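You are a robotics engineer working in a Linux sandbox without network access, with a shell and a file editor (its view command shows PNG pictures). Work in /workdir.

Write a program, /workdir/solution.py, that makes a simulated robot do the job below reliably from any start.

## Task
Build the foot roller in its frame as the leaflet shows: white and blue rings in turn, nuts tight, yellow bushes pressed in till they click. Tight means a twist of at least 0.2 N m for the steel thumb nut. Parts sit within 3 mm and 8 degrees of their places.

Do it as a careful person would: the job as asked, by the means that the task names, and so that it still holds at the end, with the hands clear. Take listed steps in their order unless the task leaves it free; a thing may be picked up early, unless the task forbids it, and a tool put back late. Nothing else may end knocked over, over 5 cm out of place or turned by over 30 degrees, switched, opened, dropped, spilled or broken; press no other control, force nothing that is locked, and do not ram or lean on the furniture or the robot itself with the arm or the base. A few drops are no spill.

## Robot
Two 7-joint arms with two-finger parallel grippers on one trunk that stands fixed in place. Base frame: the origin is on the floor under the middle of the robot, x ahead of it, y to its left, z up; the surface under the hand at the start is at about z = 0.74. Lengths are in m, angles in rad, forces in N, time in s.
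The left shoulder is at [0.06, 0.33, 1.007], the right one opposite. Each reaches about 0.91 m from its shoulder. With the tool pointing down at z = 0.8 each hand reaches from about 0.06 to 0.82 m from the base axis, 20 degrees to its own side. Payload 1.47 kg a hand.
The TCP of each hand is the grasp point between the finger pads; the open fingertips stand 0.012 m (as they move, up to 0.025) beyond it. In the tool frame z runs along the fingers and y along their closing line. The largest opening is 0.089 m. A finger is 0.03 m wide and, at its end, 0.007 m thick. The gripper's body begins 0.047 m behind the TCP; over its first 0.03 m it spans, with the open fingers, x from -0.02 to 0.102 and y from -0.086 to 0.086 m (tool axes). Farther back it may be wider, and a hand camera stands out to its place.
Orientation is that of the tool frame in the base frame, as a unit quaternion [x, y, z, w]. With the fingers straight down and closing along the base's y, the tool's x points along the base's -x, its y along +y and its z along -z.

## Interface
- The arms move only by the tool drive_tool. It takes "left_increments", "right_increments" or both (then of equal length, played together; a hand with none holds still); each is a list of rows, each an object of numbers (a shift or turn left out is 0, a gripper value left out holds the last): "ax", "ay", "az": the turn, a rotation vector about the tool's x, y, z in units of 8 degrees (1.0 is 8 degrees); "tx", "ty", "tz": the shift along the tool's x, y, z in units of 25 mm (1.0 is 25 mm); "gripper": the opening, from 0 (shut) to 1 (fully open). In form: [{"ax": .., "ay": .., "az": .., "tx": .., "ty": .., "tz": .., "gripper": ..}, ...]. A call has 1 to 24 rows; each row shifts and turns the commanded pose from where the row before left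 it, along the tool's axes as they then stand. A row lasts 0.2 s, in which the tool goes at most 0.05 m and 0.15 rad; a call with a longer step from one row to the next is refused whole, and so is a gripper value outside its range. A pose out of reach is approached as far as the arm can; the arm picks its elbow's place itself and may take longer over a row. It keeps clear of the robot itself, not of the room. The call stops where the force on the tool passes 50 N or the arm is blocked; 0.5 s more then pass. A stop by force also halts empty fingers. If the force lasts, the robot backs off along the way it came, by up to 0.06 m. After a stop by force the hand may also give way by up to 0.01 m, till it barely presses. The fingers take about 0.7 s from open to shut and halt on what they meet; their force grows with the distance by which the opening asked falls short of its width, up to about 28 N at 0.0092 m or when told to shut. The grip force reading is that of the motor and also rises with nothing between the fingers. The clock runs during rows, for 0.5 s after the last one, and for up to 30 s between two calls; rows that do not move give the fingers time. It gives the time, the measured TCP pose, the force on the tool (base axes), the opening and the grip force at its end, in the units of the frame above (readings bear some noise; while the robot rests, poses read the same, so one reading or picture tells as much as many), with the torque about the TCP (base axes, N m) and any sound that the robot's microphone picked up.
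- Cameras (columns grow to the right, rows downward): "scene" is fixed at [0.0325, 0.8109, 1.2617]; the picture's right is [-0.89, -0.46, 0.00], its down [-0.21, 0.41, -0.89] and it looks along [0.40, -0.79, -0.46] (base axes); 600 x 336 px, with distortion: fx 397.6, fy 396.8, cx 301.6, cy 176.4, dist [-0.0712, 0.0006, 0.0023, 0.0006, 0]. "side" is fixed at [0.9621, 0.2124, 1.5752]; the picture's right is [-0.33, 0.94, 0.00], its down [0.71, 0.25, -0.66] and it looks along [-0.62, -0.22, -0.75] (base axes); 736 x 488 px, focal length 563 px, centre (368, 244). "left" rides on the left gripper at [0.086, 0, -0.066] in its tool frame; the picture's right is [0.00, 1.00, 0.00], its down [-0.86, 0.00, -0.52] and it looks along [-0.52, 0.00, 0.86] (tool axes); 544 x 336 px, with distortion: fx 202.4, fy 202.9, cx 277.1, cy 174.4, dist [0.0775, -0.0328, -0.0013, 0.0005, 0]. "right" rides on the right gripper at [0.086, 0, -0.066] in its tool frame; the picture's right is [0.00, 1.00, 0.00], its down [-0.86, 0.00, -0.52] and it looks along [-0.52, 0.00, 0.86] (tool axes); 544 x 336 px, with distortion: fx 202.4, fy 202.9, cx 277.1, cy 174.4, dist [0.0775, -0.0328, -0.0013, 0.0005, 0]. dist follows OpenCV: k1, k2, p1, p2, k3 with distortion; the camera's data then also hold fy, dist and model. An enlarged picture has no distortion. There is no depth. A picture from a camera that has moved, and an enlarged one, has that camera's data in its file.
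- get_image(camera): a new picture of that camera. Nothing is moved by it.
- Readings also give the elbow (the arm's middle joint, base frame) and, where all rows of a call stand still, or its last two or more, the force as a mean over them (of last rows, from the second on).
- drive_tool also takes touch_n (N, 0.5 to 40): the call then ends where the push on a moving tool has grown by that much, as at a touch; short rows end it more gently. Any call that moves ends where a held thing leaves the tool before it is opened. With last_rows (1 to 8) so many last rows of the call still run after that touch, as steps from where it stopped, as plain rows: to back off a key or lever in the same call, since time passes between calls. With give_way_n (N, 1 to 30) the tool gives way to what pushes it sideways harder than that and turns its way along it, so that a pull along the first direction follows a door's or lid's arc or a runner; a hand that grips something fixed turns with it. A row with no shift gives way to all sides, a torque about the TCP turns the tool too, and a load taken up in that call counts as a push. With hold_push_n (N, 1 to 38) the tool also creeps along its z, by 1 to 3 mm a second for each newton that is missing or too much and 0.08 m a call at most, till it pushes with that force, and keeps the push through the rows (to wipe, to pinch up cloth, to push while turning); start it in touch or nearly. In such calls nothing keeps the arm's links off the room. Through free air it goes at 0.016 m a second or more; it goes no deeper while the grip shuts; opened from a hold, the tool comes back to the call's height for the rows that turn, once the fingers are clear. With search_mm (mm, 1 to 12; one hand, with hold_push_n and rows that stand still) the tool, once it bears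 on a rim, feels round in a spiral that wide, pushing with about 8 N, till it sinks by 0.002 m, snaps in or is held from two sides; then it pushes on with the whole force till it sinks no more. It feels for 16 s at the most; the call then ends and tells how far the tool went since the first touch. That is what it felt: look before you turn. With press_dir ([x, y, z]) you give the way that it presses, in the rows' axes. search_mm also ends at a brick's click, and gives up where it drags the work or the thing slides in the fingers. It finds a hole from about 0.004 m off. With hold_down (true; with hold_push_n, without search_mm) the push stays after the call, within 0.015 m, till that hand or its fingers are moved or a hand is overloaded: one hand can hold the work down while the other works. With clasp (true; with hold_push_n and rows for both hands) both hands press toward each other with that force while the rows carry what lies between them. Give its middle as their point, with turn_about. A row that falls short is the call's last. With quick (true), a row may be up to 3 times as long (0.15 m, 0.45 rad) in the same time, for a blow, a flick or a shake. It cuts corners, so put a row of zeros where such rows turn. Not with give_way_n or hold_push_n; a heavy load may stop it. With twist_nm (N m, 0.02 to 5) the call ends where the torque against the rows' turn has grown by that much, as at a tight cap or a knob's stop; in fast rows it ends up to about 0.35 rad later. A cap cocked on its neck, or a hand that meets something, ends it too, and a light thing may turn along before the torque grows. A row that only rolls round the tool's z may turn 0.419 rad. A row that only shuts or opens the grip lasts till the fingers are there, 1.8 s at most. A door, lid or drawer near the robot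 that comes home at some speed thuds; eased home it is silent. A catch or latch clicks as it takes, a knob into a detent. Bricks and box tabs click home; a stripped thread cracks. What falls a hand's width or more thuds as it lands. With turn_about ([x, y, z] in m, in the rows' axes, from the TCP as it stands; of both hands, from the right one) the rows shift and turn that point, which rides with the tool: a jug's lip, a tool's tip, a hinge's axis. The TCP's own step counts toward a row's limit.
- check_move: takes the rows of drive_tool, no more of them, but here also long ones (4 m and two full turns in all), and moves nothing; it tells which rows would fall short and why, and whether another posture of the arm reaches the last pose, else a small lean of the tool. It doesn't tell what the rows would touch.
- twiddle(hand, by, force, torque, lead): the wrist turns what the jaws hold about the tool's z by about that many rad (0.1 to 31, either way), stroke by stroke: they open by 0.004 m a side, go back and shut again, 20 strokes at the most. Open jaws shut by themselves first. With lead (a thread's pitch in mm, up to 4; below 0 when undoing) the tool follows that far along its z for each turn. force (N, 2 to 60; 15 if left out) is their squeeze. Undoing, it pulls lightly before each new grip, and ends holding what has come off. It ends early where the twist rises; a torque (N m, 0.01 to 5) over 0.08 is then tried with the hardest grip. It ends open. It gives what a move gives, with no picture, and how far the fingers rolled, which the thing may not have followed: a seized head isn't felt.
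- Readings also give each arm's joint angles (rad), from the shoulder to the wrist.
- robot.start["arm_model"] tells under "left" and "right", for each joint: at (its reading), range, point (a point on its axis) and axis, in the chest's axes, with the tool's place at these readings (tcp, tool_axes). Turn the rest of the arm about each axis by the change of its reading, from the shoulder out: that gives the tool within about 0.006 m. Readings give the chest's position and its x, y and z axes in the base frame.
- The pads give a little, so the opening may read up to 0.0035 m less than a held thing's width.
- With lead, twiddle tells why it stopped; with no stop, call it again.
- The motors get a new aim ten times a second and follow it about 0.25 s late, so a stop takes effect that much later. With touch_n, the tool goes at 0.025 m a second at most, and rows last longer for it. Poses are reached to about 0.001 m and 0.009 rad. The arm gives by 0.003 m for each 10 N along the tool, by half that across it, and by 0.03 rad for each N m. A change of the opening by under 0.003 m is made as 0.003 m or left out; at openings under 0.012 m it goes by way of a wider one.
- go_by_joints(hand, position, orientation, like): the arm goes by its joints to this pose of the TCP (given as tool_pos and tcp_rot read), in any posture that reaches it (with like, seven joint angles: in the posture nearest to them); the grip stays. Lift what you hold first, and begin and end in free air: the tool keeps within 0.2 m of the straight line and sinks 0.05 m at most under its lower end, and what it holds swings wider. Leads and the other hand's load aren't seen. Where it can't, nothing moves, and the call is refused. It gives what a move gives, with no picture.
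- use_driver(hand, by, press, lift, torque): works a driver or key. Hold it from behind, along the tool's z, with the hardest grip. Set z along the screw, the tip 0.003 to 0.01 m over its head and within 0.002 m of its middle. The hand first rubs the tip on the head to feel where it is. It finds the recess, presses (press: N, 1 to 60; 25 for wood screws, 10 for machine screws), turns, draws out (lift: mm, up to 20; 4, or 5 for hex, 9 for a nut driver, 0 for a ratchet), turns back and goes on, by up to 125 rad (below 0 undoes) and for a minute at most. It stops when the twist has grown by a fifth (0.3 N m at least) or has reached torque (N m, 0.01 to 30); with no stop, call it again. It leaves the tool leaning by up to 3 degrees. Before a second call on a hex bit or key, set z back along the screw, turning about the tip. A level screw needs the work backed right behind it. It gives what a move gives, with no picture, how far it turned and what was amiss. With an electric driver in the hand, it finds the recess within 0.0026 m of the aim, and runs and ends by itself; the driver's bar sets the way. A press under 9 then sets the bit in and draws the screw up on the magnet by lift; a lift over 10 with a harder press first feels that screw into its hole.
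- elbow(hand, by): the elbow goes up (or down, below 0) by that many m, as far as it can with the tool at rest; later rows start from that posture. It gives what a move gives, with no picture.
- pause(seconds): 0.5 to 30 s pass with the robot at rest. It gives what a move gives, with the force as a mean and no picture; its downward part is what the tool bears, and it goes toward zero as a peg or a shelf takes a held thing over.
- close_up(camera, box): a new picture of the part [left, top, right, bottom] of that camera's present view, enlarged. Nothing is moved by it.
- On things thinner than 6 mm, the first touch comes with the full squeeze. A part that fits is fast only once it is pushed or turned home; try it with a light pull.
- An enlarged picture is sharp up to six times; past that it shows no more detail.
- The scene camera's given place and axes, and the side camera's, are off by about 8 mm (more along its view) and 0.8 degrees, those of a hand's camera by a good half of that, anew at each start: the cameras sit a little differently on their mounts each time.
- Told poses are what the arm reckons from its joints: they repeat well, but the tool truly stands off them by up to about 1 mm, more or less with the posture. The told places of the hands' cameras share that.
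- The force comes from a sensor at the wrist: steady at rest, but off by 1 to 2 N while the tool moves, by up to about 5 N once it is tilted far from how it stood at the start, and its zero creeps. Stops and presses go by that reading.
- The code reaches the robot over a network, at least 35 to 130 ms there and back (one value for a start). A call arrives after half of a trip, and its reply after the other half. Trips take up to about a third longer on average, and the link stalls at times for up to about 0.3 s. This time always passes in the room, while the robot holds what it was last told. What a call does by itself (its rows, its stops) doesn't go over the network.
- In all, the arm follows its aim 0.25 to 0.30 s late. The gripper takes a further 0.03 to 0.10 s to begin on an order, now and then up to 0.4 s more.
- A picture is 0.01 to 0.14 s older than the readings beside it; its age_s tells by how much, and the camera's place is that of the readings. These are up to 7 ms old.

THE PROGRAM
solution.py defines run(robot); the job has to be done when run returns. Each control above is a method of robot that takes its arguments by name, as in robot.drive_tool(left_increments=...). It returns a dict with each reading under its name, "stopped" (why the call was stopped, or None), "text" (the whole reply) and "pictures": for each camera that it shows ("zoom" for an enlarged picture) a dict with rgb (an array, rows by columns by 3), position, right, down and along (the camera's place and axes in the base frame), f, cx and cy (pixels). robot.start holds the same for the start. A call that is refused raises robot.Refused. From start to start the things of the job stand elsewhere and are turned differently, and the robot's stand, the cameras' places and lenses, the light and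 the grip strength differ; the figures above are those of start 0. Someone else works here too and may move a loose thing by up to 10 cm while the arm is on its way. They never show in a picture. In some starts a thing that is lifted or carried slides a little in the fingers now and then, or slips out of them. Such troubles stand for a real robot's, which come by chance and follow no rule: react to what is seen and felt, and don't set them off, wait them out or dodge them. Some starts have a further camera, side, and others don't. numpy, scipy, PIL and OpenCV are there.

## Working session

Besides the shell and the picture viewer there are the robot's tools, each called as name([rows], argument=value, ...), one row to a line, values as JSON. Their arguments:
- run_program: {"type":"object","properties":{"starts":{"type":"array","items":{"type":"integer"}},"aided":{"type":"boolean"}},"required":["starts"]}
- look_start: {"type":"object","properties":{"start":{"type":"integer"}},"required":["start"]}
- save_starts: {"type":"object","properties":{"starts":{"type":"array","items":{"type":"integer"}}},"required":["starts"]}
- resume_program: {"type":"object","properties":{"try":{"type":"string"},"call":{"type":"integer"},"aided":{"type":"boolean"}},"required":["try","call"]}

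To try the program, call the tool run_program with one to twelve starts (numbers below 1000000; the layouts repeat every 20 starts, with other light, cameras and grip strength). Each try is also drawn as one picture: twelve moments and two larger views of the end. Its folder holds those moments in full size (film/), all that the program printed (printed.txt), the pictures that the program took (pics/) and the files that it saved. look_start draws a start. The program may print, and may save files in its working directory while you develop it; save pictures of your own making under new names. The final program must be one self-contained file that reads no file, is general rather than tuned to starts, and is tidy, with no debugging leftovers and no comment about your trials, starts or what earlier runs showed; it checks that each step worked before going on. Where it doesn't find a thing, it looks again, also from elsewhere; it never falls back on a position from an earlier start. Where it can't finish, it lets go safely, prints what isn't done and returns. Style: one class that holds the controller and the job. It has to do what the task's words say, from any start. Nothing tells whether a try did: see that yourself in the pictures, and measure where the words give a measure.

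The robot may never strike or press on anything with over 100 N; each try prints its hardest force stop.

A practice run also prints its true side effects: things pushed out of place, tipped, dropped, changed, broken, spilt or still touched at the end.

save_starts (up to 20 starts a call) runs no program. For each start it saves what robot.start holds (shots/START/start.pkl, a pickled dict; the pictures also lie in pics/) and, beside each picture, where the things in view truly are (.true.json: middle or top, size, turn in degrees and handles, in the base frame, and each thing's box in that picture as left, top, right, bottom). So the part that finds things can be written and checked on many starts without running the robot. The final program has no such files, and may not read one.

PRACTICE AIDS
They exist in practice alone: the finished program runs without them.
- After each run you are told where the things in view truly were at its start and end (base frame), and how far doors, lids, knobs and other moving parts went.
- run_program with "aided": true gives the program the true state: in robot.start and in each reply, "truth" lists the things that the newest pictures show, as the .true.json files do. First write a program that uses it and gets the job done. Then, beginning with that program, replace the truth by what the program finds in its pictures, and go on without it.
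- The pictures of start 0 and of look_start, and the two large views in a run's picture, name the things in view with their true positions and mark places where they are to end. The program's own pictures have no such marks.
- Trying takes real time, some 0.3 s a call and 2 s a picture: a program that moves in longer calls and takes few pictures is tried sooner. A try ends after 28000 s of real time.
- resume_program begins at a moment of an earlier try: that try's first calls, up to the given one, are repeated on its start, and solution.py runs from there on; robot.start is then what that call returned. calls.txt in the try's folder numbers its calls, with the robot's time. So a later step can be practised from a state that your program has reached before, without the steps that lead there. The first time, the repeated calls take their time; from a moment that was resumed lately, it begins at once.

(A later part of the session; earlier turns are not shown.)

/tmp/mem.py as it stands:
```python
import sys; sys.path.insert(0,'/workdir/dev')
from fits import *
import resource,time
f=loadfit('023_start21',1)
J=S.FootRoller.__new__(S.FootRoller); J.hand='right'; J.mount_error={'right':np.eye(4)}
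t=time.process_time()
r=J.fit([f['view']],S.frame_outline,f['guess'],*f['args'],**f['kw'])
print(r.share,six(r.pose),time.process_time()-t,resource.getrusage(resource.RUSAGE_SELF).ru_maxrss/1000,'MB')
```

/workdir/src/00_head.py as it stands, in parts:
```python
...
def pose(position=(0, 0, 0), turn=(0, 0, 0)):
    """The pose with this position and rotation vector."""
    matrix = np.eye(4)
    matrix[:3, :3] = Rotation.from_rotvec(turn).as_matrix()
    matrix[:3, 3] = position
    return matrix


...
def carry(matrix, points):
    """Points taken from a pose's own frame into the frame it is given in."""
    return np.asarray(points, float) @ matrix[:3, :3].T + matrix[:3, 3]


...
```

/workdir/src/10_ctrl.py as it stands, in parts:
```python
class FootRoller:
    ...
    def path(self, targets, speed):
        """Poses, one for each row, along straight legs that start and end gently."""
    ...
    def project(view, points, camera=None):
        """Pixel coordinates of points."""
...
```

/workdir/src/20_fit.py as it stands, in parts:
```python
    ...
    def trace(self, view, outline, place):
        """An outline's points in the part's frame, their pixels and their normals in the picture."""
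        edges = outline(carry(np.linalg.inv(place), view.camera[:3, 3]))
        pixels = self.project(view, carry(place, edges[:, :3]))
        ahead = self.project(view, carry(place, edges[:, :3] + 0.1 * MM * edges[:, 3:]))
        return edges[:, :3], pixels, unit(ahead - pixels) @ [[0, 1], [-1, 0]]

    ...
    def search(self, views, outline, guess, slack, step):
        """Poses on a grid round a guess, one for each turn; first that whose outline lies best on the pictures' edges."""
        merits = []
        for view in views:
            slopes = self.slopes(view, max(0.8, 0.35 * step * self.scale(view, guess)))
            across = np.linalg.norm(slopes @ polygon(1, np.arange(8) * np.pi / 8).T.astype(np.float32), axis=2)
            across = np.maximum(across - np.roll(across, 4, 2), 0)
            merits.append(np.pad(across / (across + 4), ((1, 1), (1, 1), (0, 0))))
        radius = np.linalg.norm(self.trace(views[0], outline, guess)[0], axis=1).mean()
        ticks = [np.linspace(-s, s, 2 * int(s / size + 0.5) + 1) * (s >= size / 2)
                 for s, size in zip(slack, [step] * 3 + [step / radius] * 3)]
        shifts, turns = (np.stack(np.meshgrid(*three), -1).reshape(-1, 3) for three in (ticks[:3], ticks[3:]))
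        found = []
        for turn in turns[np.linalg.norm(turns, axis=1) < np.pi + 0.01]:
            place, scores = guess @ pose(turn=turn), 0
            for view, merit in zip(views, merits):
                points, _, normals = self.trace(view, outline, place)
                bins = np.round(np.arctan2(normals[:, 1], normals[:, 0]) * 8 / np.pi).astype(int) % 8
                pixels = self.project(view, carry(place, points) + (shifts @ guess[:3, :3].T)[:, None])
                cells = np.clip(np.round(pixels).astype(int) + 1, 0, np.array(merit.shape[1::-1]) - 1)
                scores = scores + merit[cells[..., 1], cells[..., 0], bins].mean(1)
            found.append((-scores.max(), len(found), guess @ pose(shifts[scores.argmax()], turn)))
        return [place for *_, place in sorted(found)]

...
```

```bash
cd /workdir; python3 - <<'E'
import sys; sys.path.insert(0,'/workdir/dev'); from ed import *
cut('20_fit.py',"            place, scores = guess @ pose(turn=turn), 0\n","            found.append((-scores.max()",
'''            place, scores = guess @ pose(turn=turn), np.zeros(len(shifts))
            for view, merit in zip(views, merits):
                points, _, normals = self.trace(view, outline, place)
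                bins = np.round(np.arctan2(normals[:, 1], normals[:, 0]) * 8 / np.pi).astype(int) % 8
                for batch in np.array_split(np.arange(len(shifts)), len(shifts) // 200 + 1):
                    pixels = self.project(view, carry(place, points) + (shifts[batch] @ guess[:3, :3].T)[:, None])
                    cells = np.clip(np.round(pixels).astype(int) + 1, 0, np.array(merit.shape[1::-1]) - 1)
                    scores[batch] += merit[cells[..., 1], cells[..., 0], bins].mean(1)
''')
E
dev/mk.sh; python3 /tmp/mem.py; cat dev/x3.py; cat dev/mk.sh; cat dev/off.py | head -20
```

```text
1451 solution.py
1.0 [549.816 -44.851 746.147   0.155   0.047  -0.033] 2.914575837 189.94 MB
_ODDS = {"shaft": 0, "white ring": 0.3, "blue ring": 0.4, "top plate": 0, "thumb nut": 0.65, "yellow bush": 0.65}
def _PRE(job):
    rng = np.random.default_rng(int(job.robot.start["pictures"]["left"]["rgb"].sum()) % 100000 + len(job.fitted))
    real, count = job.robot._r, {}
    class Dropper:
        start, Refused = real.start, real.Refused
        def __getattr__(s, n): return getattr(real, n)
        def drive_tool(s, **k):
            import sys
            names = [sys._getframe(i).f_code.co_name for i in range(1, 7)]
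            rows = k.get(job.hand + "_increments")
            step = len(job.fitted)
            if job.held and "bring" in names and "travel" in names and len(rows) > 7 and count.get(step, 0) < 2 and rng.random() < _ODDS[job.held.kind.name]:
                count[step] = count.get(step, 0) + 1
                at = int(rng.uniform(0.3, 0.85) * len(rows))
                rows[at]["gripper"] = (job.held.kind.width + 0.014) / FULL_GAP
                k[job.hand + "_increments"] = rows[:at + 4]
                st = dict(real.drive_tool(**k)); st["stopped"] = "injected: the held thing left the tool"
                return st
            return real.drive_tool(**k)
    job.robot._r = Dropper()
#!/bin/bash
# mk.sh [final | resume RUNPREFIX CALL [extra.py] | with extra.py]
cd /workdir; if [ "$1" = final ]; then cat src/*.py > solution.py; else cat src/*.py dev/tail.py > solution.py; fi
if [ "$1" = resume ]; then echo "_STATE, _FIRST = '$(base64 -w0 $(ls -d runs/$2*|head -1)/state$(printf %03d $3).z)', $3" >> solution.py; [ -n "$4" ] && cat $4 >> solution.py; fi
if [ "$1" = with ]; then cat $2 >> solution.py; fi
python3 -m py_compile solution.py && wc -l solution.py
import sys,glob,types,pickle,numpy as np,cv2,time
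src=''.join(open(f).read() for f in sorted(glob.glob('/workdir/src/*.py')))
S=types.ModuleType('S'); exec(compile(src,'solution_cat','exec'),S.__dict__)
globals().update({k:v for k,v in S.__dict__.items() if not k.startswith('__')})
F=S.FootRoller.__new__(S.FootRoller)
np.set_printoptions(suppress=True,linewidth=170,precision=3)
def draw(view,outline,place,name=None,k=2,text=''):
    im=cv2.resize(view.rgb[:,:,::-1],None,fx=k,fy=k,interpolation=cv2.INTER_CUBIC)
    _,px,n=F.trace(view,outline,place)
    for p in px: cv2.circle(im,tuple(np.round((p+0.5)*k-0.5).astype(int).tolist()),k,(0,0,255),-1)
    cv2.putText(im,text,(4,im.shape[0]-10),0,0.5*k,(255,255,255),k)
    if name: cv2.imwrite(name,im)
    return im
def sheet(ims,cols,name,w=544):
    ims=[cv2.resize(i,(w,w*333//544),interpolation=cv2.INTER_AREA) for i in ims]
    while len(ims)%cols: ims.append(np.zeros_like(ims[0]))
    cv2.imwrite(name,np.vstack([np.hstack(ims[i:i+cols]) for i in range(0,len(ims),cols)]))
def six(m): return np.r_[m[:3,3]*1000,S.turn_of(m)/S.DEG]
```

run_program(starts=[20,49,33,52,54,55,56,58,59,67,68,72])

```text
start 20: the program ran to its end; ended at 1017 s after 392 calls; force stops 0; side effects: none; picture: runs/024_start20/film.png
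truly, at the start (base frame, m): hexagon shaft middle [0.275, -0.015, 0.815], turned -90.0 degrees; knobbed ring middle [0.488, -0.132, 0.749], turned -122.0 degrees; ribbed ring middle [0.243, -0.406, 0.749], turned -174.0 degrees; knobbed ring middle [0.508, 0.088, 0.749], turned 133.0 degrees; ribbed ring middle [0.204, -0.029, 0.749], turned -101.0 degrees; knobbed ring middle [0.531, 0.363, 0.749], turned 121.0 degrees; hexagon shaft middle [0.275, -0.085, 0.815], turned -90.0 degrees; ribbed ring middle [0.307, -0.364, 0.749], turned 50.0 degrees; knobbed ring middle [0.247, 0.103, 0.749], turned 70.0 degrees; ribbed ring middle [0.442, -0.216, 0.749], turned -68.0 degrees; knobbed ring middle [0.527, 0.181, 0.749], turned 70.0 degrees; ribbed ring middle [0.296, -0.216, 0.749], turned -44.0 degrees; side plate middle [0.356, 0.314, 0.745], turned -97.0 degrees; flanged bush middle [0.415, 0.149, 0.748], turned 54.0 degrees; steel thumb nut middle [0.525, -0.267, 0.747], turned -94.0 degrees; flanged bush middle [0.384, -0.241, 0.748], turned -35.0 degrees
truly, at the end (base frame, m): hexagon shaft middle [0.405, -0.02, 0.823], turned -90.0 degrees; knobbed ring middle [0.405, -0.02, 0.781], turned -121.0 degrees; ribbed ring middle [0.405, -0.08, 0.853], turned -121.0 degrees; knobbed ring middle [0.405, -0.08, 0.799], turned 60.0 degrees; ribbed ring middle [0.405, -0.08, 0.817], turned -120.0 degrees; knobbed ring middle [0.405, -0.02, 0.853], turned 59.0 degrees; hexagon shaft middle [0.405, -0.08, 0.823], turned -90.0 degrees; ribbed ring middle [0.405, -0.02, 0.835], turned 59.0 degrees; knobbed ring middle [0.405, -0.02, 0.817], turned 60.0 degrees; ribbed ring middle [0.405, -0.08, 0.781], turned -60.0 degrees; knobbed ring middle [0.405, -0.081,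 0.835], turned 60.0 degrees; ribbed ring middle [0.405, -0.02, 0.799], turned -60.0 degrees; side plate middle [0.405, -0.05, 0.869], turned -90.0 degrees; flanged bush middle [0.405, -0.08, 0.877], turned 22.0 degrees; steel thumb nut middle [0.405, 0.026, 0.882], turned -161.0 degrees; flanged bush middle [0.405, -0.02, 0.877], turned 11.0 degrees
Trying again: the thumb nut did not come tight: it turns freely.
fitted 17 calls 392

start 49: the program ran to its end; ended at 1050 s after 415 calls; force stops 0; side effects: none; picture: runs/024_start49/film.png
truly, at the start (base frame, m): hexagon shaft middle [0.325, -0.065, 0.815], turned -90.0 degrees; knobbed ring middle [0.56, 0.316, 0.749], turned -43.0 degrees; ribbed ring middle [0.509, -0.306, 0.749], turned 74.0 degrees; knobbed ring middle [0.556, -0.166, 0.749], turned 156.0 degrees; ribbed ring middle [0.62, -0.416, 0.749], turned 20.0 degrees; knobbed ring middle [0.312, 0.103, 0.749], turned -101.0 degrees; hexagon shaft middle [0.325, -0.135, 0.815], turned -90.0 degrees; ribbed ring middle [0.389, -0.369, 0.749], turned 146.0 degrees; knobbed ring middle [0.647, 0.165, 0.749], turned 29.0 degrees; ribbed ring middle [0.506, -0.515, 0.749], turned 52.0 degrees; knobbed ring middle [0.435, 0.072, 0.749], turned 68.0 degrees; ribbed ring middle [0.29, -0.357, 0.749], turned -140.0 degrees; side plate middle [0.35, 0.244, 0.745], turned 115.0 degrees; flanged bush middle [0.348, -0.241, 0.748], turned 57.0 degrees; steel thumb nut middle [0.436, -0.476, 0.747], turned 81.0 degrees; flanged bush middle [0.258, -0.301, 0.748], turned 98.0 degrees
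truly, at the end (base frame, m): hexagon shaft middle [0.456, -0.07, 0.823], turned -90.0 degrees; knobbed ring middle [0.456, -0.07, 0.853], turned -60.0 degrees; ribbed ring middle [0.455, -0.13, 0.781], turned 120.0 degrees; knobbed ring middle [0.455, -0.07, 0.781], turned 178.0 degrees; ribbed ring middle [0.455, -0.07, 0.835], turned 60.0 degrees; knobbed ring middle [0.455, -0.07, 0.817], turned -120.0 degrees; hexagon shaft middle [0.455, -0.13, 0.823], turned -90.0 degrees; ribbed ring middle [0.455, -0.07, 0.799], turned 178.0 degrees; knobbed ring middle [0.455, -0.13, 0.835], turned 0.0 degrees; ribbed ring middle [0.455, -0.129, 0.853], turned 120.0 degrees; knobbed ring middle [0.455, -0.13, 0.799], turned 64.0 degrees; ribbed ring middle [0.455, -0.13, 0.817], turned -121.0 degrees; side plate middle [0.456, -0.099, 0.869], turned 90.0 degrees; flanged bush middle [0.456, -0.069, 0.877], turned 85.0 degrees; steel thumb nut middle [0.455, -0.176, 0.882], turned 147.0 degrees; flanged bush middle [0.258, -0.301, 0.748], turned 98.0 degrees
Trying again: the right arm fell short of its aim.
Trying again: the right arm fell short of its aim.
Trying again: the right arm fell short of its aim.
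Trying again: the right arm fell short of its aim.
Trying again: the right arm fell short of its aim.
Trying again: the right arm fell short of its aim.
Trying again: the right arm fell short of its aim.
Stopped because the right arm fell short of its aim. Not done: yellow bush.
fitted 16 calls 415

start 33: the program ran to its end; ended at 1067 s after 418 calls; force stops 0; side effects: none; picture: runs/024_start33/film.png
truly, at the start (base frame, m): hexagon shaft middle [0.425, 0.035, 0.815], turned -90.0 degrees; knobbed ring middle [0.424, 0.341, 0.749], turned 101.0 degrees; ribbed ring middle [0.491, -0.172, 0.749], turned -15.0 degrees; knobbed ring middle [0.524, 0.156, 0.749], turned 144.0 degrees; ribbed ring middle [0.69, -0.048, 0.749], turned 169.0 degrees; knobbed ring middle [0.631, 0.185, 0.749], turned -21.0 degrees; hexagon shaft middle [0.425, -0.035, 0.815], turned -90.0 degrees; ribbed ring middle [0.648, -0.31, 0.749], turned 29.0 degrees; knobbed ring middle [0.672, 0.028, 0.749], turned -57.0 degrees; ribbed ring middle [0.58, -0.172, 0.749], turned -47.0 degrees; knobbed ring middle [0.399, 0.154, 0.749], turned -103.0 degrees; ribbed ring middle [0.526, -0.362, 0.749], turned 120.0 degrees; side plate middle [0.701, 0.316, 0.745], turned 135.0 degrees; flanged bush middle [0.645, -0.188, 0.748], turned -54.0 degrees; steel thumb nut middle [0.465, -0.243, 0.747], turned 77.0 degrees; flanged bush middle [0.46, -0.335, 0.748], turned 111.0 degrees
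truly, at the end (base frame, m): hexagon shaft middle [0.555, 0.031, 0.823], turned -88.0 degrees; knobbed ring middle [0.555, 0.031, 0.853], turned 62.0 degrees; ribbed ring middle [0.555, -0.03, 0.817], turned -60.0 degrees; knobbed ring middle [0.555, -0.03, 0.799], turned 180.0 degrees; ribbed ring middle [0.555, -0.029, 0.781], turned 178.0 degrees; knobbed ring middle [0.555, 0.031, 0.817], turned -58.0 degrees; hexagon shaft middle [0.555, -0.029, 0.823], turned -90.0 degrees; ribbed ring middle [0.555, 0.031, 0.835], turned 61.0 degrees; knobbed ring middle [0.555, 0.031, 0.781], turned -57.0 degrees; ribbed ring middle [0.555, 0.031, 0.799], turned -54.0 degrees; knobbed ring middle [0.555, -0.03, 0.835], turned -120.0 degrees; ribbed ring middle [0.555, -0.029, 0.853], turned -180.0 degrees; side plate middle [0.555, 0.001, 0.869], turned 90.0 degrees; flanged bush middle [0.555, 0.031, 0.877], turned -10.0 degrees; steel thumb nut middle [0.555, -0.075, 0.882], turned 110.0 degrees; flanged bush middle [0.555, -0.029, 0.877], turned 171.0 degrees
Trying again: the thumb nut has slipped out of the fingers.
fitted 17 calls 418

start 52: the program ran to its end; ended at 1058 s after 389 calls; force stops 0; side effects: none; picture: runs/024_start52/film.png
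truly, at the start (base frame, m): hexagon shaft middle [0.325, -0.065, 0.815], turned -90.0 degrees; knobbed ring middle [0.535, 0.191, 0.749], turned 73.0 degrees; ribbed ring middle [0.558, -0.214, 0.749], turned 8.0 degrees; knobbed ring middle [0.534, 0.335, 0.749], turned -141.0 degrees; ribbed ring middle [0.404, -0.343, 0.749], turned 137.0 degrees; knobbed ring middle [0.441, 0.319, 0.749], turned 53.0 degrees; hexagon shaft middle [0.325, -0.135, 0.815], turned -90.0 degrees; ribbed ring middle [0.566, -0.279, 0.749], turned -111.0 degrees; knobbed ring middle [0.403, 0.04, 0.749], turned 13.0 degrees; ribbed ring middle [0.595, -0.075, 0.749], turned 105.0 degrees; knobbed ring middle [0.588, 0.083, 0.749], turned 111.0 degrees; ribbed ring middle [0.313, -0.53, 0.749], turned -144.0 degrees; side plate middle [0.389, 0.174, 0.745], turned 48.0 degrees; flanged bush middle [0.303, -0.429, 0.748], turned -168.0 degrees; steel thumb nut middle [0.62, -0.378, 0.747], turned 130.0 degrees; flanged bush middle [0.388, -0.037, 0.748], turned 144.0 degrees
truly, at the end (base frame, m): hexagon shaft middle [0.455, -0.07, 0.823], turned -90.0 degrees; knobbed ring middle [0.455, -0.07, 0.817], turned 59.0 degrees; ribbed ring middle [0.455, -0.07, 0.799], turned -1.0 degrees; knobbed ring middle [0.455, -0.07, 0.853], turned 180.0 degrees; ribbed ring middle [0.455, -0.13, 0.817], turned 179.0 degrees; knobbed ring middle [0.455, -0.13, 0.835], turned -1.0 degrees; hexagon shaft middle [0.455, -0.13, 0.823], turned -92.0 degrees; ribbed ring middle [0.455, -0.07, 0.835], turned -120.0 degrees; knobbed ring middle [0.455, -0.07, 0.781], turned -61.0 degrees; ribbed ring middle [0.455, -0.13, 0.781], turned 117.0 degrees; knobbed ring middle [0.455, -0.13, 0.799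], turned 117.0 degrees; ribbed ring middle [0.455, -0.13, 0.853], turned -62.0 degrees; side plate middle [0.455, -0.099, 0.869], turned 90.0 degrees; flanged bush middle [0.455, -0.129, 0.877], turned -79.0 degrees; steel thumb nut middle [0.455, -0.024, 0.882], turned 178.0 degrees; flanged bush middle [0.455, -0.069, 0.877], turned 126.0 degrees
Trying again: the blue ring is no longer where it was.
fitted 17 calls 389

start 54: the program ran to its end; ended at 973 s after 379 calls; force stops 0; side effects: none; picture: runs/024_start54/film.png
truly, at the start (base frame, m): hexagon shaft middle [0.375, -0.065, 0.815], turned -90.0 degrees; knobbed ring middle [0.522, 0.238, 0.749], turned 158.0 degrees; ribbed ring middle [0.363, -0.554, 0.749], turned 2.0 degrees; knobbed ring middle [0.685, 0.175, 0.749], turned 21.0 degrees; ribbed ring middle [0.574, -0.374, 0.749], turned -162.0 degrees; knobbed ring middle [0.422, 0.047, 0.749], turned 165.0 degrees; hexagon shaft middle [0.375, -0.135, 0.815], turned -90.0 degrees; ribbed ring middle [0.498, -0.344, 0.749], turned 148.0 degrees; knobbed ring middle [0.596, 0.058, 0.749], turned -3.0 degrees; ribbed ring middle [0.343, -0.289, 0.749], turned 60.0 degrees; knobbed ring middle [0.434, 0.341, 0.749], turned -64.0 degrees; ribbed ring middle [0.559, -0.236, 0.749], turned 71.0 degrees; side plate middle [0.342, 0.197, 0.745], turned -92.0 degrees; flanged bush middle [0.569, -0.033, 0.748], turned -144.0 degrees; steel thumb nut middle [0.621, -0.256, 0.747], turned 15.0 degrees; flanged bush middle [0.398, -0.42, 0.748], turned 25.0 degrees
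truly, at the end (base frame, m): hexagon shaft middle [0.505, -0.069, 0.823], turned -90.0 degrees; knobbed ring middle [0.505, -0.13, 0.835], turned 120.0 degrees; ribbed ring middle [0.505, -0.13, 0.853], turned 60.0 degrees; knobbed ring middle [0.505, -0.07, 0.817], turned -59.0 degrees; ribbed ring middle [0.505, -0.07, 0.835], turned -119.0 degrees; knobbed ring middle [0.506, -0.07, 0.781], turned -179.0 degrees; hexagon shaft middle [0.505, -0.129, 0.823], turned -90.0 degrees; ribbed ring middle [0.505, -0.07, 0.799], turned -179.0 degrees; knobbed ring middle [0.505, -0.13, 0.799], turned 0.0 degrees; ribbed ring middle [0.505, -0.13, 0.817], turned 63.0 degrees; knobbed ring middle [0.505, -0.07, 0.853], turned -119.0 degrees; ribbed ring middle [0.505, -0.129, 0.781], turned 178.0 degrees; side plate middle [0.505, -0.099, 0.869], turned -90.0 degrees; flanged bush middle [0.505, -0.069, 0.877], turned -58.0 degrees; steel thumb nut middle [0.505, -0.024, 0.882], turned 22.0 degrees; flanged bush middle [0.505, -0.129, 0.877], turned 100.0 degrees
fitted 17 calls 379

start 55: the program ran to its end; ended at 1000 s after 365 calls; force stops 0; side effects: none; picture: runs/024_start55/film.png
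truly, at the start (base frame, m): hexagon shaft middle [0.375, 0.135, 0.815], turned -90.0 degrees; knobbed ring middle [0.366, 0.289, 0.749], turned 59.0 degrees; ribbed ring middle [0.459, -0.075, 0.749], turned 60.0 degrees; knobbed ring middle [0.573, 0.309, 0.749], turned -38.0 degrees; ribbed ring middle [0.431, -0.358, 0.749], turned -29.0 degrees; knobbed ring middle [0.53, 0.395, 0.749], turned -149.0 degrees; hexagon shaft middle [0.375, 0.065, 0.815], turned -90.0 degrees; ribbed ring middle [0.368, -0.127, 0.749], turned -65.0 degrees; knobbed ring middle [0.462, 0.303, 0.749], turned -179.0 degrees; ribbed ring middle [0.457, -0.23, 0.749], turned 105.0 degrees; knobbed ring middle [0.639, 0.446, 0.749], turned 138.0 degrees; ribbed ring middle [0.604, -0.001, 0.749], turned 97.0 degrees; side plate middle [0.403, 0.435, 0.745], turned 94.0 degrees; flanged bush middle [0.583, 0.197, 0.748], turned -32.0 degrees; steel thumb nut middle [0.588, -0.09, 0.747], turned 77.0 degrees; flanged bush middle [0.372, 0.224, 0.748], turned 4.0 degrees
truly, at the end (base frame, m): hexagon shaft middle [0.505, 0.13, 0.823], turned -90.0 degrees; knobbed ring middle [0.505, 0.13, 0.817], turned 61.0 degrees; ribbed ring middle [0.506, 0.13, 0.799], turned 0.0 degrees; knobbed ring middle [0.506, 0.07, 0.799], turned -60.0 degrees; ribbed ring middle [0.506, 0.07, 0.853], turned 0.0 degrees; knobbed ring middle [0.506, 0.07, 0.835], turned -180.0 degrees; hexagon shaft middle [0.505, 0.07, 0.823], turned -90.0 degrees; ribbed ring middle [0.506, 0.07, 0.817], turned -60.0 degrees; knobbed ring middle [0.506, 0.13, 0.781], turned 180.0 degrees; ribbed ring middle [0.505, 0.13, 0.835], turned 119.0 degrees; knobbed ring middle [0.505, 0.13, 0.853], turned 59.0 degrees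; ribbed ring middle [0.506, 0.07, 0.781], turned 119.0 degrees; side plate middle [0.506, 0.1, 0.869], turned 90.0 degrees; flanged bush middle [0.506, 0.13, 0.877], turned -105.0 degrees; steel thumb nut middle [0.505, 0.024, 0.882], turned 91.0 degrees; flanged bush middle [0.506, 0.07, 0.877], turned -40.0 degrees
fitted 17 calls 365

start 56: the program ran to its end; ended at 1144 s after 438 calls; force stops 0; side effects: none; picture: runs/024_start56/film.png
truly, at the start (base frame, m): hexagon shaft middle [0.325, -0.015, 0.815], turned -90.0 degrees; knobbed ring middle [0.545, -0.025, 0.749], turned -87.0 degrees; ribbed ring middle [0.548, 0.095, 0.749], turned 120.0 degrees; knobbed ring middle [0.566, 0.19, 0.749], turned 89.0 degrees; ribbed ring middle [0.397, -0.201, 0.749], turned 127.0 degrees; knobbed ring middle [0.534, 0.374, 0.749], turned -62.0 degrees; hexagon shaft middle [0.325, -0.085, 0.815], turned -90.0 degrees; ribbed ring middle [0.425, -0.294, 0.749], turned 29.0 degrees; knobbed ring middle [0.69, 0.278, 0.749], turned -179.0 degrees; ribbed ring middle [0.349, -0.481, 0.749], turned 80.0 degrees; knobbed ring middle [0.32, 0.22, 0.749], turned -166.0 degrees; ribbed ring middle [0.541, -0.32, 0.749], turned -147.0 degrees; side plate middle [0.444, 0.165, 0.745], turned -81.0 degrees; flanged bush middle [0.312, -0.178, 0.748], turned 21.0 degrees; steel thumb nut middle [0.521, -0.2, 0.747], turned -179.0 degrees; flanged bush middle [0.376, -0.005, 0.748], turned -69.0 degrees
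truly, at the end (base frame, m): hexagon shaft middle [0.455, -0.02, 0.823], turned -90.0 degrees; knobbed ring middle [0.455, -0.02, 0.781], turned -60.0 degrees; ribbed ring middle [0.455, -0.02, 0.799], turned 120.0 degrees; knobbed ring middle [0.455, -0.08, 0.799], turned 59.0 degrees; ribbed ring middle [0.455, -0.08, 0.781], turned -61.0 degrees; knobbed ring middle [0.455, -0.02, 0.853], turned -61.0 degrees; hexagon shaft middle [0.455, -0.08, 0.823], turned -91.0 degrees; ribbed ring middle [0.455, -0.08, 0.817], turned 59.0 degrees; knobbed ring middle [0.455, -0.08, 0.835], turned 180.0 degrees; ribbed ring middle [0.455, -0.08, 0.853], turned 120.0 degrees; knobbed ring middle [0.455, -0.02, 0.817], turned 124.0 degrees; ribbed ring middle [0.455, -0.02, 0.835], turned -61.0 degrees; side plate middle [0.455, -0.05, 0.869], turned -90.0 degrees; flanged bush middle [0.455, -0.08, 0.877], turned 55.0 degrees; steel thumb nut middle [0.455, 0.026, 0.882], turned -143.0 degrees; flanged bush middle [0.455, -0.02, 0.877], turned -81.0 degrees
Trying again: the white ring is no longer where it was.
Trying again: the blue ring has slipped out of the fingers.
fitted 17 calls 438

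start 58: the program ran to its end; ended at 1018 s after 363 calls; force stops 0; side effects: none; picture: runs/024_start58/film.png
truly, at the start (base frame, m): hexagon shaft middle [0.425, 0.085, 0.815], turned -90.0 degrees; knobbed ring middle [0.498, 0.43, 0.749], turned -122.0 degrees; ribbed ring middle [0.606, 0.227, 0.749], turned -147.0 degrees; knobbed ring middle [0.435, 0.271, 0.749], turned -171.0 degrees; ribbed ring middle [0.38, -0.074, 0.749], turned -141.0 degrees; knobbed ring middle [0.551, 0.327, 0.749], turned -119.0 degrees; hexagon shaft middle [0.425, 0.015, 0.815], turned -90.0 degrees; ribbed ring middle [0.481, -0.229, 0.749], turned 159.0 degrees; knobbed ring middle [0.464, 0.176, 0.749], turned 178.0 degrees; ribbed ring middle [0.555, -0.276, 0.749], turned 104.0 degrees; knobbed ring middle [0.616, 0.422, 0.749], turned -126.0 degrees; ribbed ring middle [0.446, -0.345, 0.749], turned 99.0 degrees; side plate middle [0.383, 0.411, 0.745], turned -70.0 degrees; flanged bush middle [0.472, -0.15, 0.748], turned 83.0 degrees; steel thumb nut middle [0.672, -0.266, 0.747], turned 71.0 degrees; flanged bush middle [0.475, -0.074, 0.748], turned 110.0 degrees
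truly, at the end (base frame, m): hexagon shaft middle [0.555, 0.081, 0.823], turned -92.0 degrees; knobbed ring middle [0.556, 0.081, 0.853], turned 177.0 degrees; ribbed ring middle [0.556, 0.02, 0.781], turned -180.0 degrees; knobbed ring middle [0.556, 0.02, 0.799], turned -180.0 degrees; ribbed ring middle [0.555, 0.081, 0.799], turned -123.0 degrees; knobbed ring middle [0.556, 0.081, 0.817], turned 177.0 degrees; hexagon shaft middle [0.556, 0.021, 0.823], turned -90.0 degrees; ribbed ring middle [0.556, 0.021, 0.817], turned -179.0 degrees; knobbed ring middle [0.555, 0.081, 0.781], turned 177.0 degrees; ribbed ring middle [0.556, 0.081, 0.835], turned 117.0 degrees; knobbed ring middle [0.555, 0.02, 0.835], turned -180.0 degrees; ribbed ring middle [0.555, 0.02, 0.853], turned 120.0 degrees; side plate middle [0.556, 0.051, 0.869], turned -90.0 degrees; flanged bush middle [0.556, 0.021, 0.877], turned 126.0 degrees; steel thumb nut middle [0.555, 0.127, 0.882], turned 113.0 degrees; flanged bush middle [0.556, 0.081, 0.877], turned -165.0 degrees
fitted 17 calls 363

start 59: the program ran to its end; ended at 1074 s after 413 calls; force stops 0; side effects: none; picture: runs/024_start59/film.png
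truly, at the start (base frame, m): hexagon shaft middle [0.375, -0.015, 0.815], turned -90.0 degrees; knobbed ring middle [0.526, 0.251, 0.749], turned -124.0 degrees; ribbed ring middle [0.586, -0.188, 0.749], turned -114.0 degrees; knobbed ring middle [0.484, 0.343, 0.749], turned -128.0 degrees; ribbed ring middle [0.49, -0.213, 0.749], turned -177.0 degrees; knobbed ring middle [0.664, 0.282, 0.749], turned 149.0 degrees; hexagon shaft middle [0.375, -0.085, 0.815], turned -90.0 degrees; ribbed ring middle [0.391, -0.548, 0.749], turned -168.0 degrees; knobbed ring middle [0.623, -0.049, 0.749], turned -9.0 degrees; ribbed ring middle [0.435, -0.006, 0.749], turned -128.0 degrees; knobbed ring middle [0.432, 0.115, 0.749], turned -112.0 degrees; ribbed ring middle [0.347, -0.28, 0.749], turned -57.0 degrees; side plate middle [0.326, 0.242, 0.745], turned 95.0 degrees; flanged bush middle [0.439, -0.366, 0.748], turned 148.0 degrees; steel thumb nut middle [0.373, -0.345, 0.747], turned -34.0 degrees; flanged bush middle [0.374, -0.186, 0.748], turned -156.0 degrees
truly, at the end (base frame, m): hexagon shaft middle [0.505, -0.019, 0.823], turned -91.0 degrees; knobbed ring middle [0.505, -0.019, 0.817], turned -122.0 degrees; ribbed ring middle [0.505, -0.019, 0.799], turned -122.0 degrees; knobbed ring middle [0.505, -0.019, 0.853], turned 180.0 degrees; ribbed ring middle [0.506, -0.08, 0.817], turned -117.0 degrees; knobbed ring middle [0.506, -0.08, 0.835], turned 123.0 degrees; hexagon shaft middle [0.506, -0.079, 0.823], turned -87.0 degrees; ribbed ring middle [0.506, -0.08, 0.853], turned -117.0 degrees; knobbed ring middle [0.505, -0.019, 0.781], turned -1.0 degrees; ribbed ring middle [0.506, -0.08, 0.781], turned -117.0 degrees; knobbed ring middle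 [0.506, -0.079, 0.799], turned -58.0 degrees; ribbed ring middle [0.505, -0.019, 0.835], turned -62.0 degrees; side plate middle [0.506, -0.049, 0.869], turned 90.0 degrees; flanged bush middle [0.506, -0.079, 0.877], turned -150.0 degrees; steel thumb nut middle [0.505, 0.026, 0.882], turned 22.0 degrees; flanged bush middle [0.506, -0.019, 0.877], turned -127.0 degrees
Trying again: the thumb nut has slipped out of the fingers.
fitted 17 calls 413

start 67: the program ran to its end; ended at 995 s after 375 calls; force stops 0; side effects: none; picture: runs/024_start67/film.png
truly, at the start (base frame, m): hexagon shaft middle [0.325, 0.035, 0.815], turned -90.0 degrees; knobbed ring middle [0.544, 0.052, 0.749], turned 11.0 degrees; ribbed ring middle [0.38, -0.221, 0.749], turned 130.0 degrees; knobbed ring middle [0.541, 0.134, 0.749], turned 11.0 degrees; ribbed ring middle [0.325, -0.286, 0.749], turned -14.0 degrees; knobbed ring middle [0.587, 0.429, 0.749], turned -105.0 degrees; hexagon shaft middle [0.325, -0.035, 0.815], turned -90.0 degrees; ribbed ring middle [0.661, -0.367, 0.749], turned 155.0 degrees; knobbed ring middle [0.355, 0.405, 0.749], turned 4.0 degrees; ribbed ring middle [0.509, -0.452, 0.749], turned 89.0 degrees; knobbed ring middle [0.261, 0.014, 0.749], turned -75.0 degrees; ribbed ring middle [0.547, -0.075, 0.749], turned 156.0 degrees; side plate middle [0.456, 0.271, 0.745], turned -154.0 degrees; flanged bush middle [0.315, 0.14, 0.748], turned -109.0 degrees; steel thumb nut middle [0.372, -0.519, 0.747], turned -143.0 degrees; flanged bush middle [0.408, -0.155, 0.748], turned -29.0 degrees
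truly, at the end (base frame, m): hexagon shaft middle [0.455, 0.03, 0.823], turned -88.0 degrees; knobbed ring middle [0.455, 0.03, 0.781], turned 2.0 degrees; ribbed ring middle [0.456, 0.03, 0.799], turned 122.0 degrees; knobbed ring middle [0.456, -0.03, 0.799], turned 0.0 degrees; ribbed ring middle [0.456, -0.03, 0.817], turned 0.0 degrees; knobbed ring middle [0.456, 0.03, 0.853], turned -118.0 degrees; hexagon shaft middle [0.455, -0.03, 0.823], turned -90.0 degrees; ribbed ring middle [0.456, 0.03, 0.835], turned -180.0 degrees; knobbed ring middle [0.456, -0.03, 0.835], turned -60.0 degrees; ribbed ring middle [0.456, -0.03, 0.853], turned 119.0 degrees; knobbed ring middle [0.456, 0.03, 0.817], turned -178.0 degrees; ribbed ring middle [0.455, -0.03, 0.781], turned 120.0 degrees; side plate middle [0.456, 0.0, 0.869], turned 90.0 degrees; flanged bush middle [0.456, -0.03, 0.877], turned -139.0 degrees; steel thumb nut middle [0.455, -0.076, 0.882], turned -71.0 degrees; flanged bush middle [0.455, 0.03, 0.877], turned -50.0 degrees
Trying again: the white ring is no longer where it was.
fitted 17 calls 375

start 68: the program ran to its end; ended at 1022 s after 365 calls; force stops 0; side effects: none; picture: runs/024_start68/film.png
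truly, at the start (base frame, m): hexagon shaft middle [0.425, 0.035, 0.815], turned -90.0 degrees; knobbed ring middle [0.357, -0.006, 0.749], turned 179.0 degrees; ribbed ring middle [0.37, -0.428, 0.749], turned -125.0 degrees; knobbed ring middle [0.522, 0.186, 0.749], turned -172.0 degrees; ribbed ring middle [0.528, -0.441, 0.749], turned -5.0 degrees; knobbed ring middle [0.615, 0.41, 0.749], turned 159.0 degrees; hexagon shaft middle [0.425, -0.035, 0.815], turned -90.0 degrees; ribbed ring middle [0.669, -0.259, 0.749], turned -39.0 degrees; knobbed ring middle [0.444, 0.097, 0.749], turned 86.0 degrees; ribbed ring middle [0.696, -0.105, 0.749], turned -87.0 degrees; knobbed ring middle [0.525, 0.459, 0.749], turned 178.0 degrees; ribbed ring middle [0.526, -0.312, 0.749], turned -48.0 degrees; side plate middle [0.428, 0.242, 0.745], turned -83.0 degrees; flanged bush middle [0.45, -0.314, 0.748], turned -44.0 degrees; steel thumb nut middle [0.597, -0.243, 0.747], turned -37.0 degrees; flanged bush middle [0.422, -0.108, 0.748], turned 154.0 degrees
truly, at the end (base frame, m): hexagon shaft middle [0.555, 0.03, 0.823], turned -89.0 degrees; knobbed ring middle [0.555, 0.031, 0.817], turned -119.0 degrees; ribbed ring middle [0.555, -0.03, 0.853], turned -59.0 degrees; knobbed ring middle [0.555, -0.03, 0.799], turned -179.0 degrees; ribbed ring middle [0.555, 0.031, 0.835], turned 61.0 degrees; knobbed ring middle [0.555, -0.03, 0.835], turned 61.0 degrees; hexagon shaft middle [0.555, -0.03, 0.823], turned -89.0 degrees; ribbed ring middle [0.555, 0.03, 0.799], turned 1.0 degrees; knobbed ring middle [0.555, 0.03, 0.781], turned 121.0 degrees; ribbed ring middle [0.555, -0.03, 0.781], turned -119.0 degrees; knobbed ring middle [0.555, 0.031, 0.853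], turned 121.0 degrees; ribbed ring middle [0.555, -0.03, 0.817], turned 1.0 degrees; side plate middle [0.555, 0.0, 0.869], turned -90.0 degrees; flanged bush middle [0.555, -0.03, 0.877], turned 13.0 degrees; steel thumb nut middle [0.555, -0.076, 0.882], turned -20.0 degrees; flanged bush middle [0.555, 0.03, 0.877], turned -176.0 degrees
fitted 17 calls 365

start 72: the program ran to its end; ended at 1037 s after 379 calls; force stops 0; side effects: none; picture: runs/024_start72/film.png
truly, at the start (base frame, m): hexagon shaft middle [0.325, -0.065, 0.815], turned -90.0 degrees; knobbed ring middle [0.535, 0.191, 0.749], turned 73.0 degrees; ribbed ring middle [0.558, -0.214, 0.749], turned 8.0 degrees; knobbed ring middle [0.534, 0.335, 0.749], turned -141.0 degrees; ribbed ring middle [0.404, -0.343, 0.749], turned 137.0 degrees; knobbed ring middle [0.441, 0.319, 0.749], turned 53.0 degrees; hexagon shaft middle [0.325, -0.135, 0.815], turned -90.0 degrees; ribbed ring middle [0.566, -0.279, 0.749], turned -111.0 degrees; knobbed ring middle [0.403, 0.04, 0.749], turned 13.0 degrees; ribbed ring middle [0.595, -0.075, 0.749], turned 105.0 degrees; knobbed ring middle [0.588, 0.083, 0.749], turned 111.0 degrees; ribbed ring middle [0.313, -0.53, 0.749], turned -144.0 degrees; side plate middle [0.389, 0.174, 0.745], turned 48.0 degrees; flanged bush middle [0.303, -0.429, 0.748], turned -168.0 degrees; steel thumb nut middle [0.62, -0.378, 0.747], turned 130.0 degrees; flanged bush middle [0.388, -0.037, 0.748], turned 144.0 degrees
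truly, at the end (base frame, m): hexagon shaft middle [0.456, -0.07, 0.823], turned -90.0 degrees; knobbed ring middle [0.455, -0.07, 0.817], turned 61.0 degrees; ribbed ring middle [0.456, -0.07, 0.799], turned 0.0 degrees; knobbed ring middle [0.455, -0.07, 0.853], turned 119.0 degrees; ribbed ring middle [0.455, -0.07, 0.835], turned 179.0 degrees; knobbed ring middle [0.455, -0.13, 0.835], turned 1.0 degrees; hexagon shaft middle [0.456, -0.13, 0.823], turned -90.0 degrees; ribbed ring middle [0.455, -0.13, 0.817], turned -59.0 degrees; knobbed ring middle [0.455, -0.07, 0.781], turned -60.0 degrees; ribbed ring middle [0.456, -0.13, 0.781], turned 121.0 degrees; knobbed ring middle [0.456, -0.13, 0.799], turned 121.0 degrees; ribbed ring middle [0.455, -0.13, 0.853], turned -60.0 degrees; side plate middle [0.456, -0.1, 0.869], turned 90.0 degrees; flanged bush middle [0.456, -0.13, 0.877], turned -79.0 degrees; steel thumb nut middle [0.455, -0.024, 0.882], turned -175.0 degrees; flanged bush middle [0.456, -0.07, 0.877], turned 128.0 degrees
fitted 17 calls 379
```

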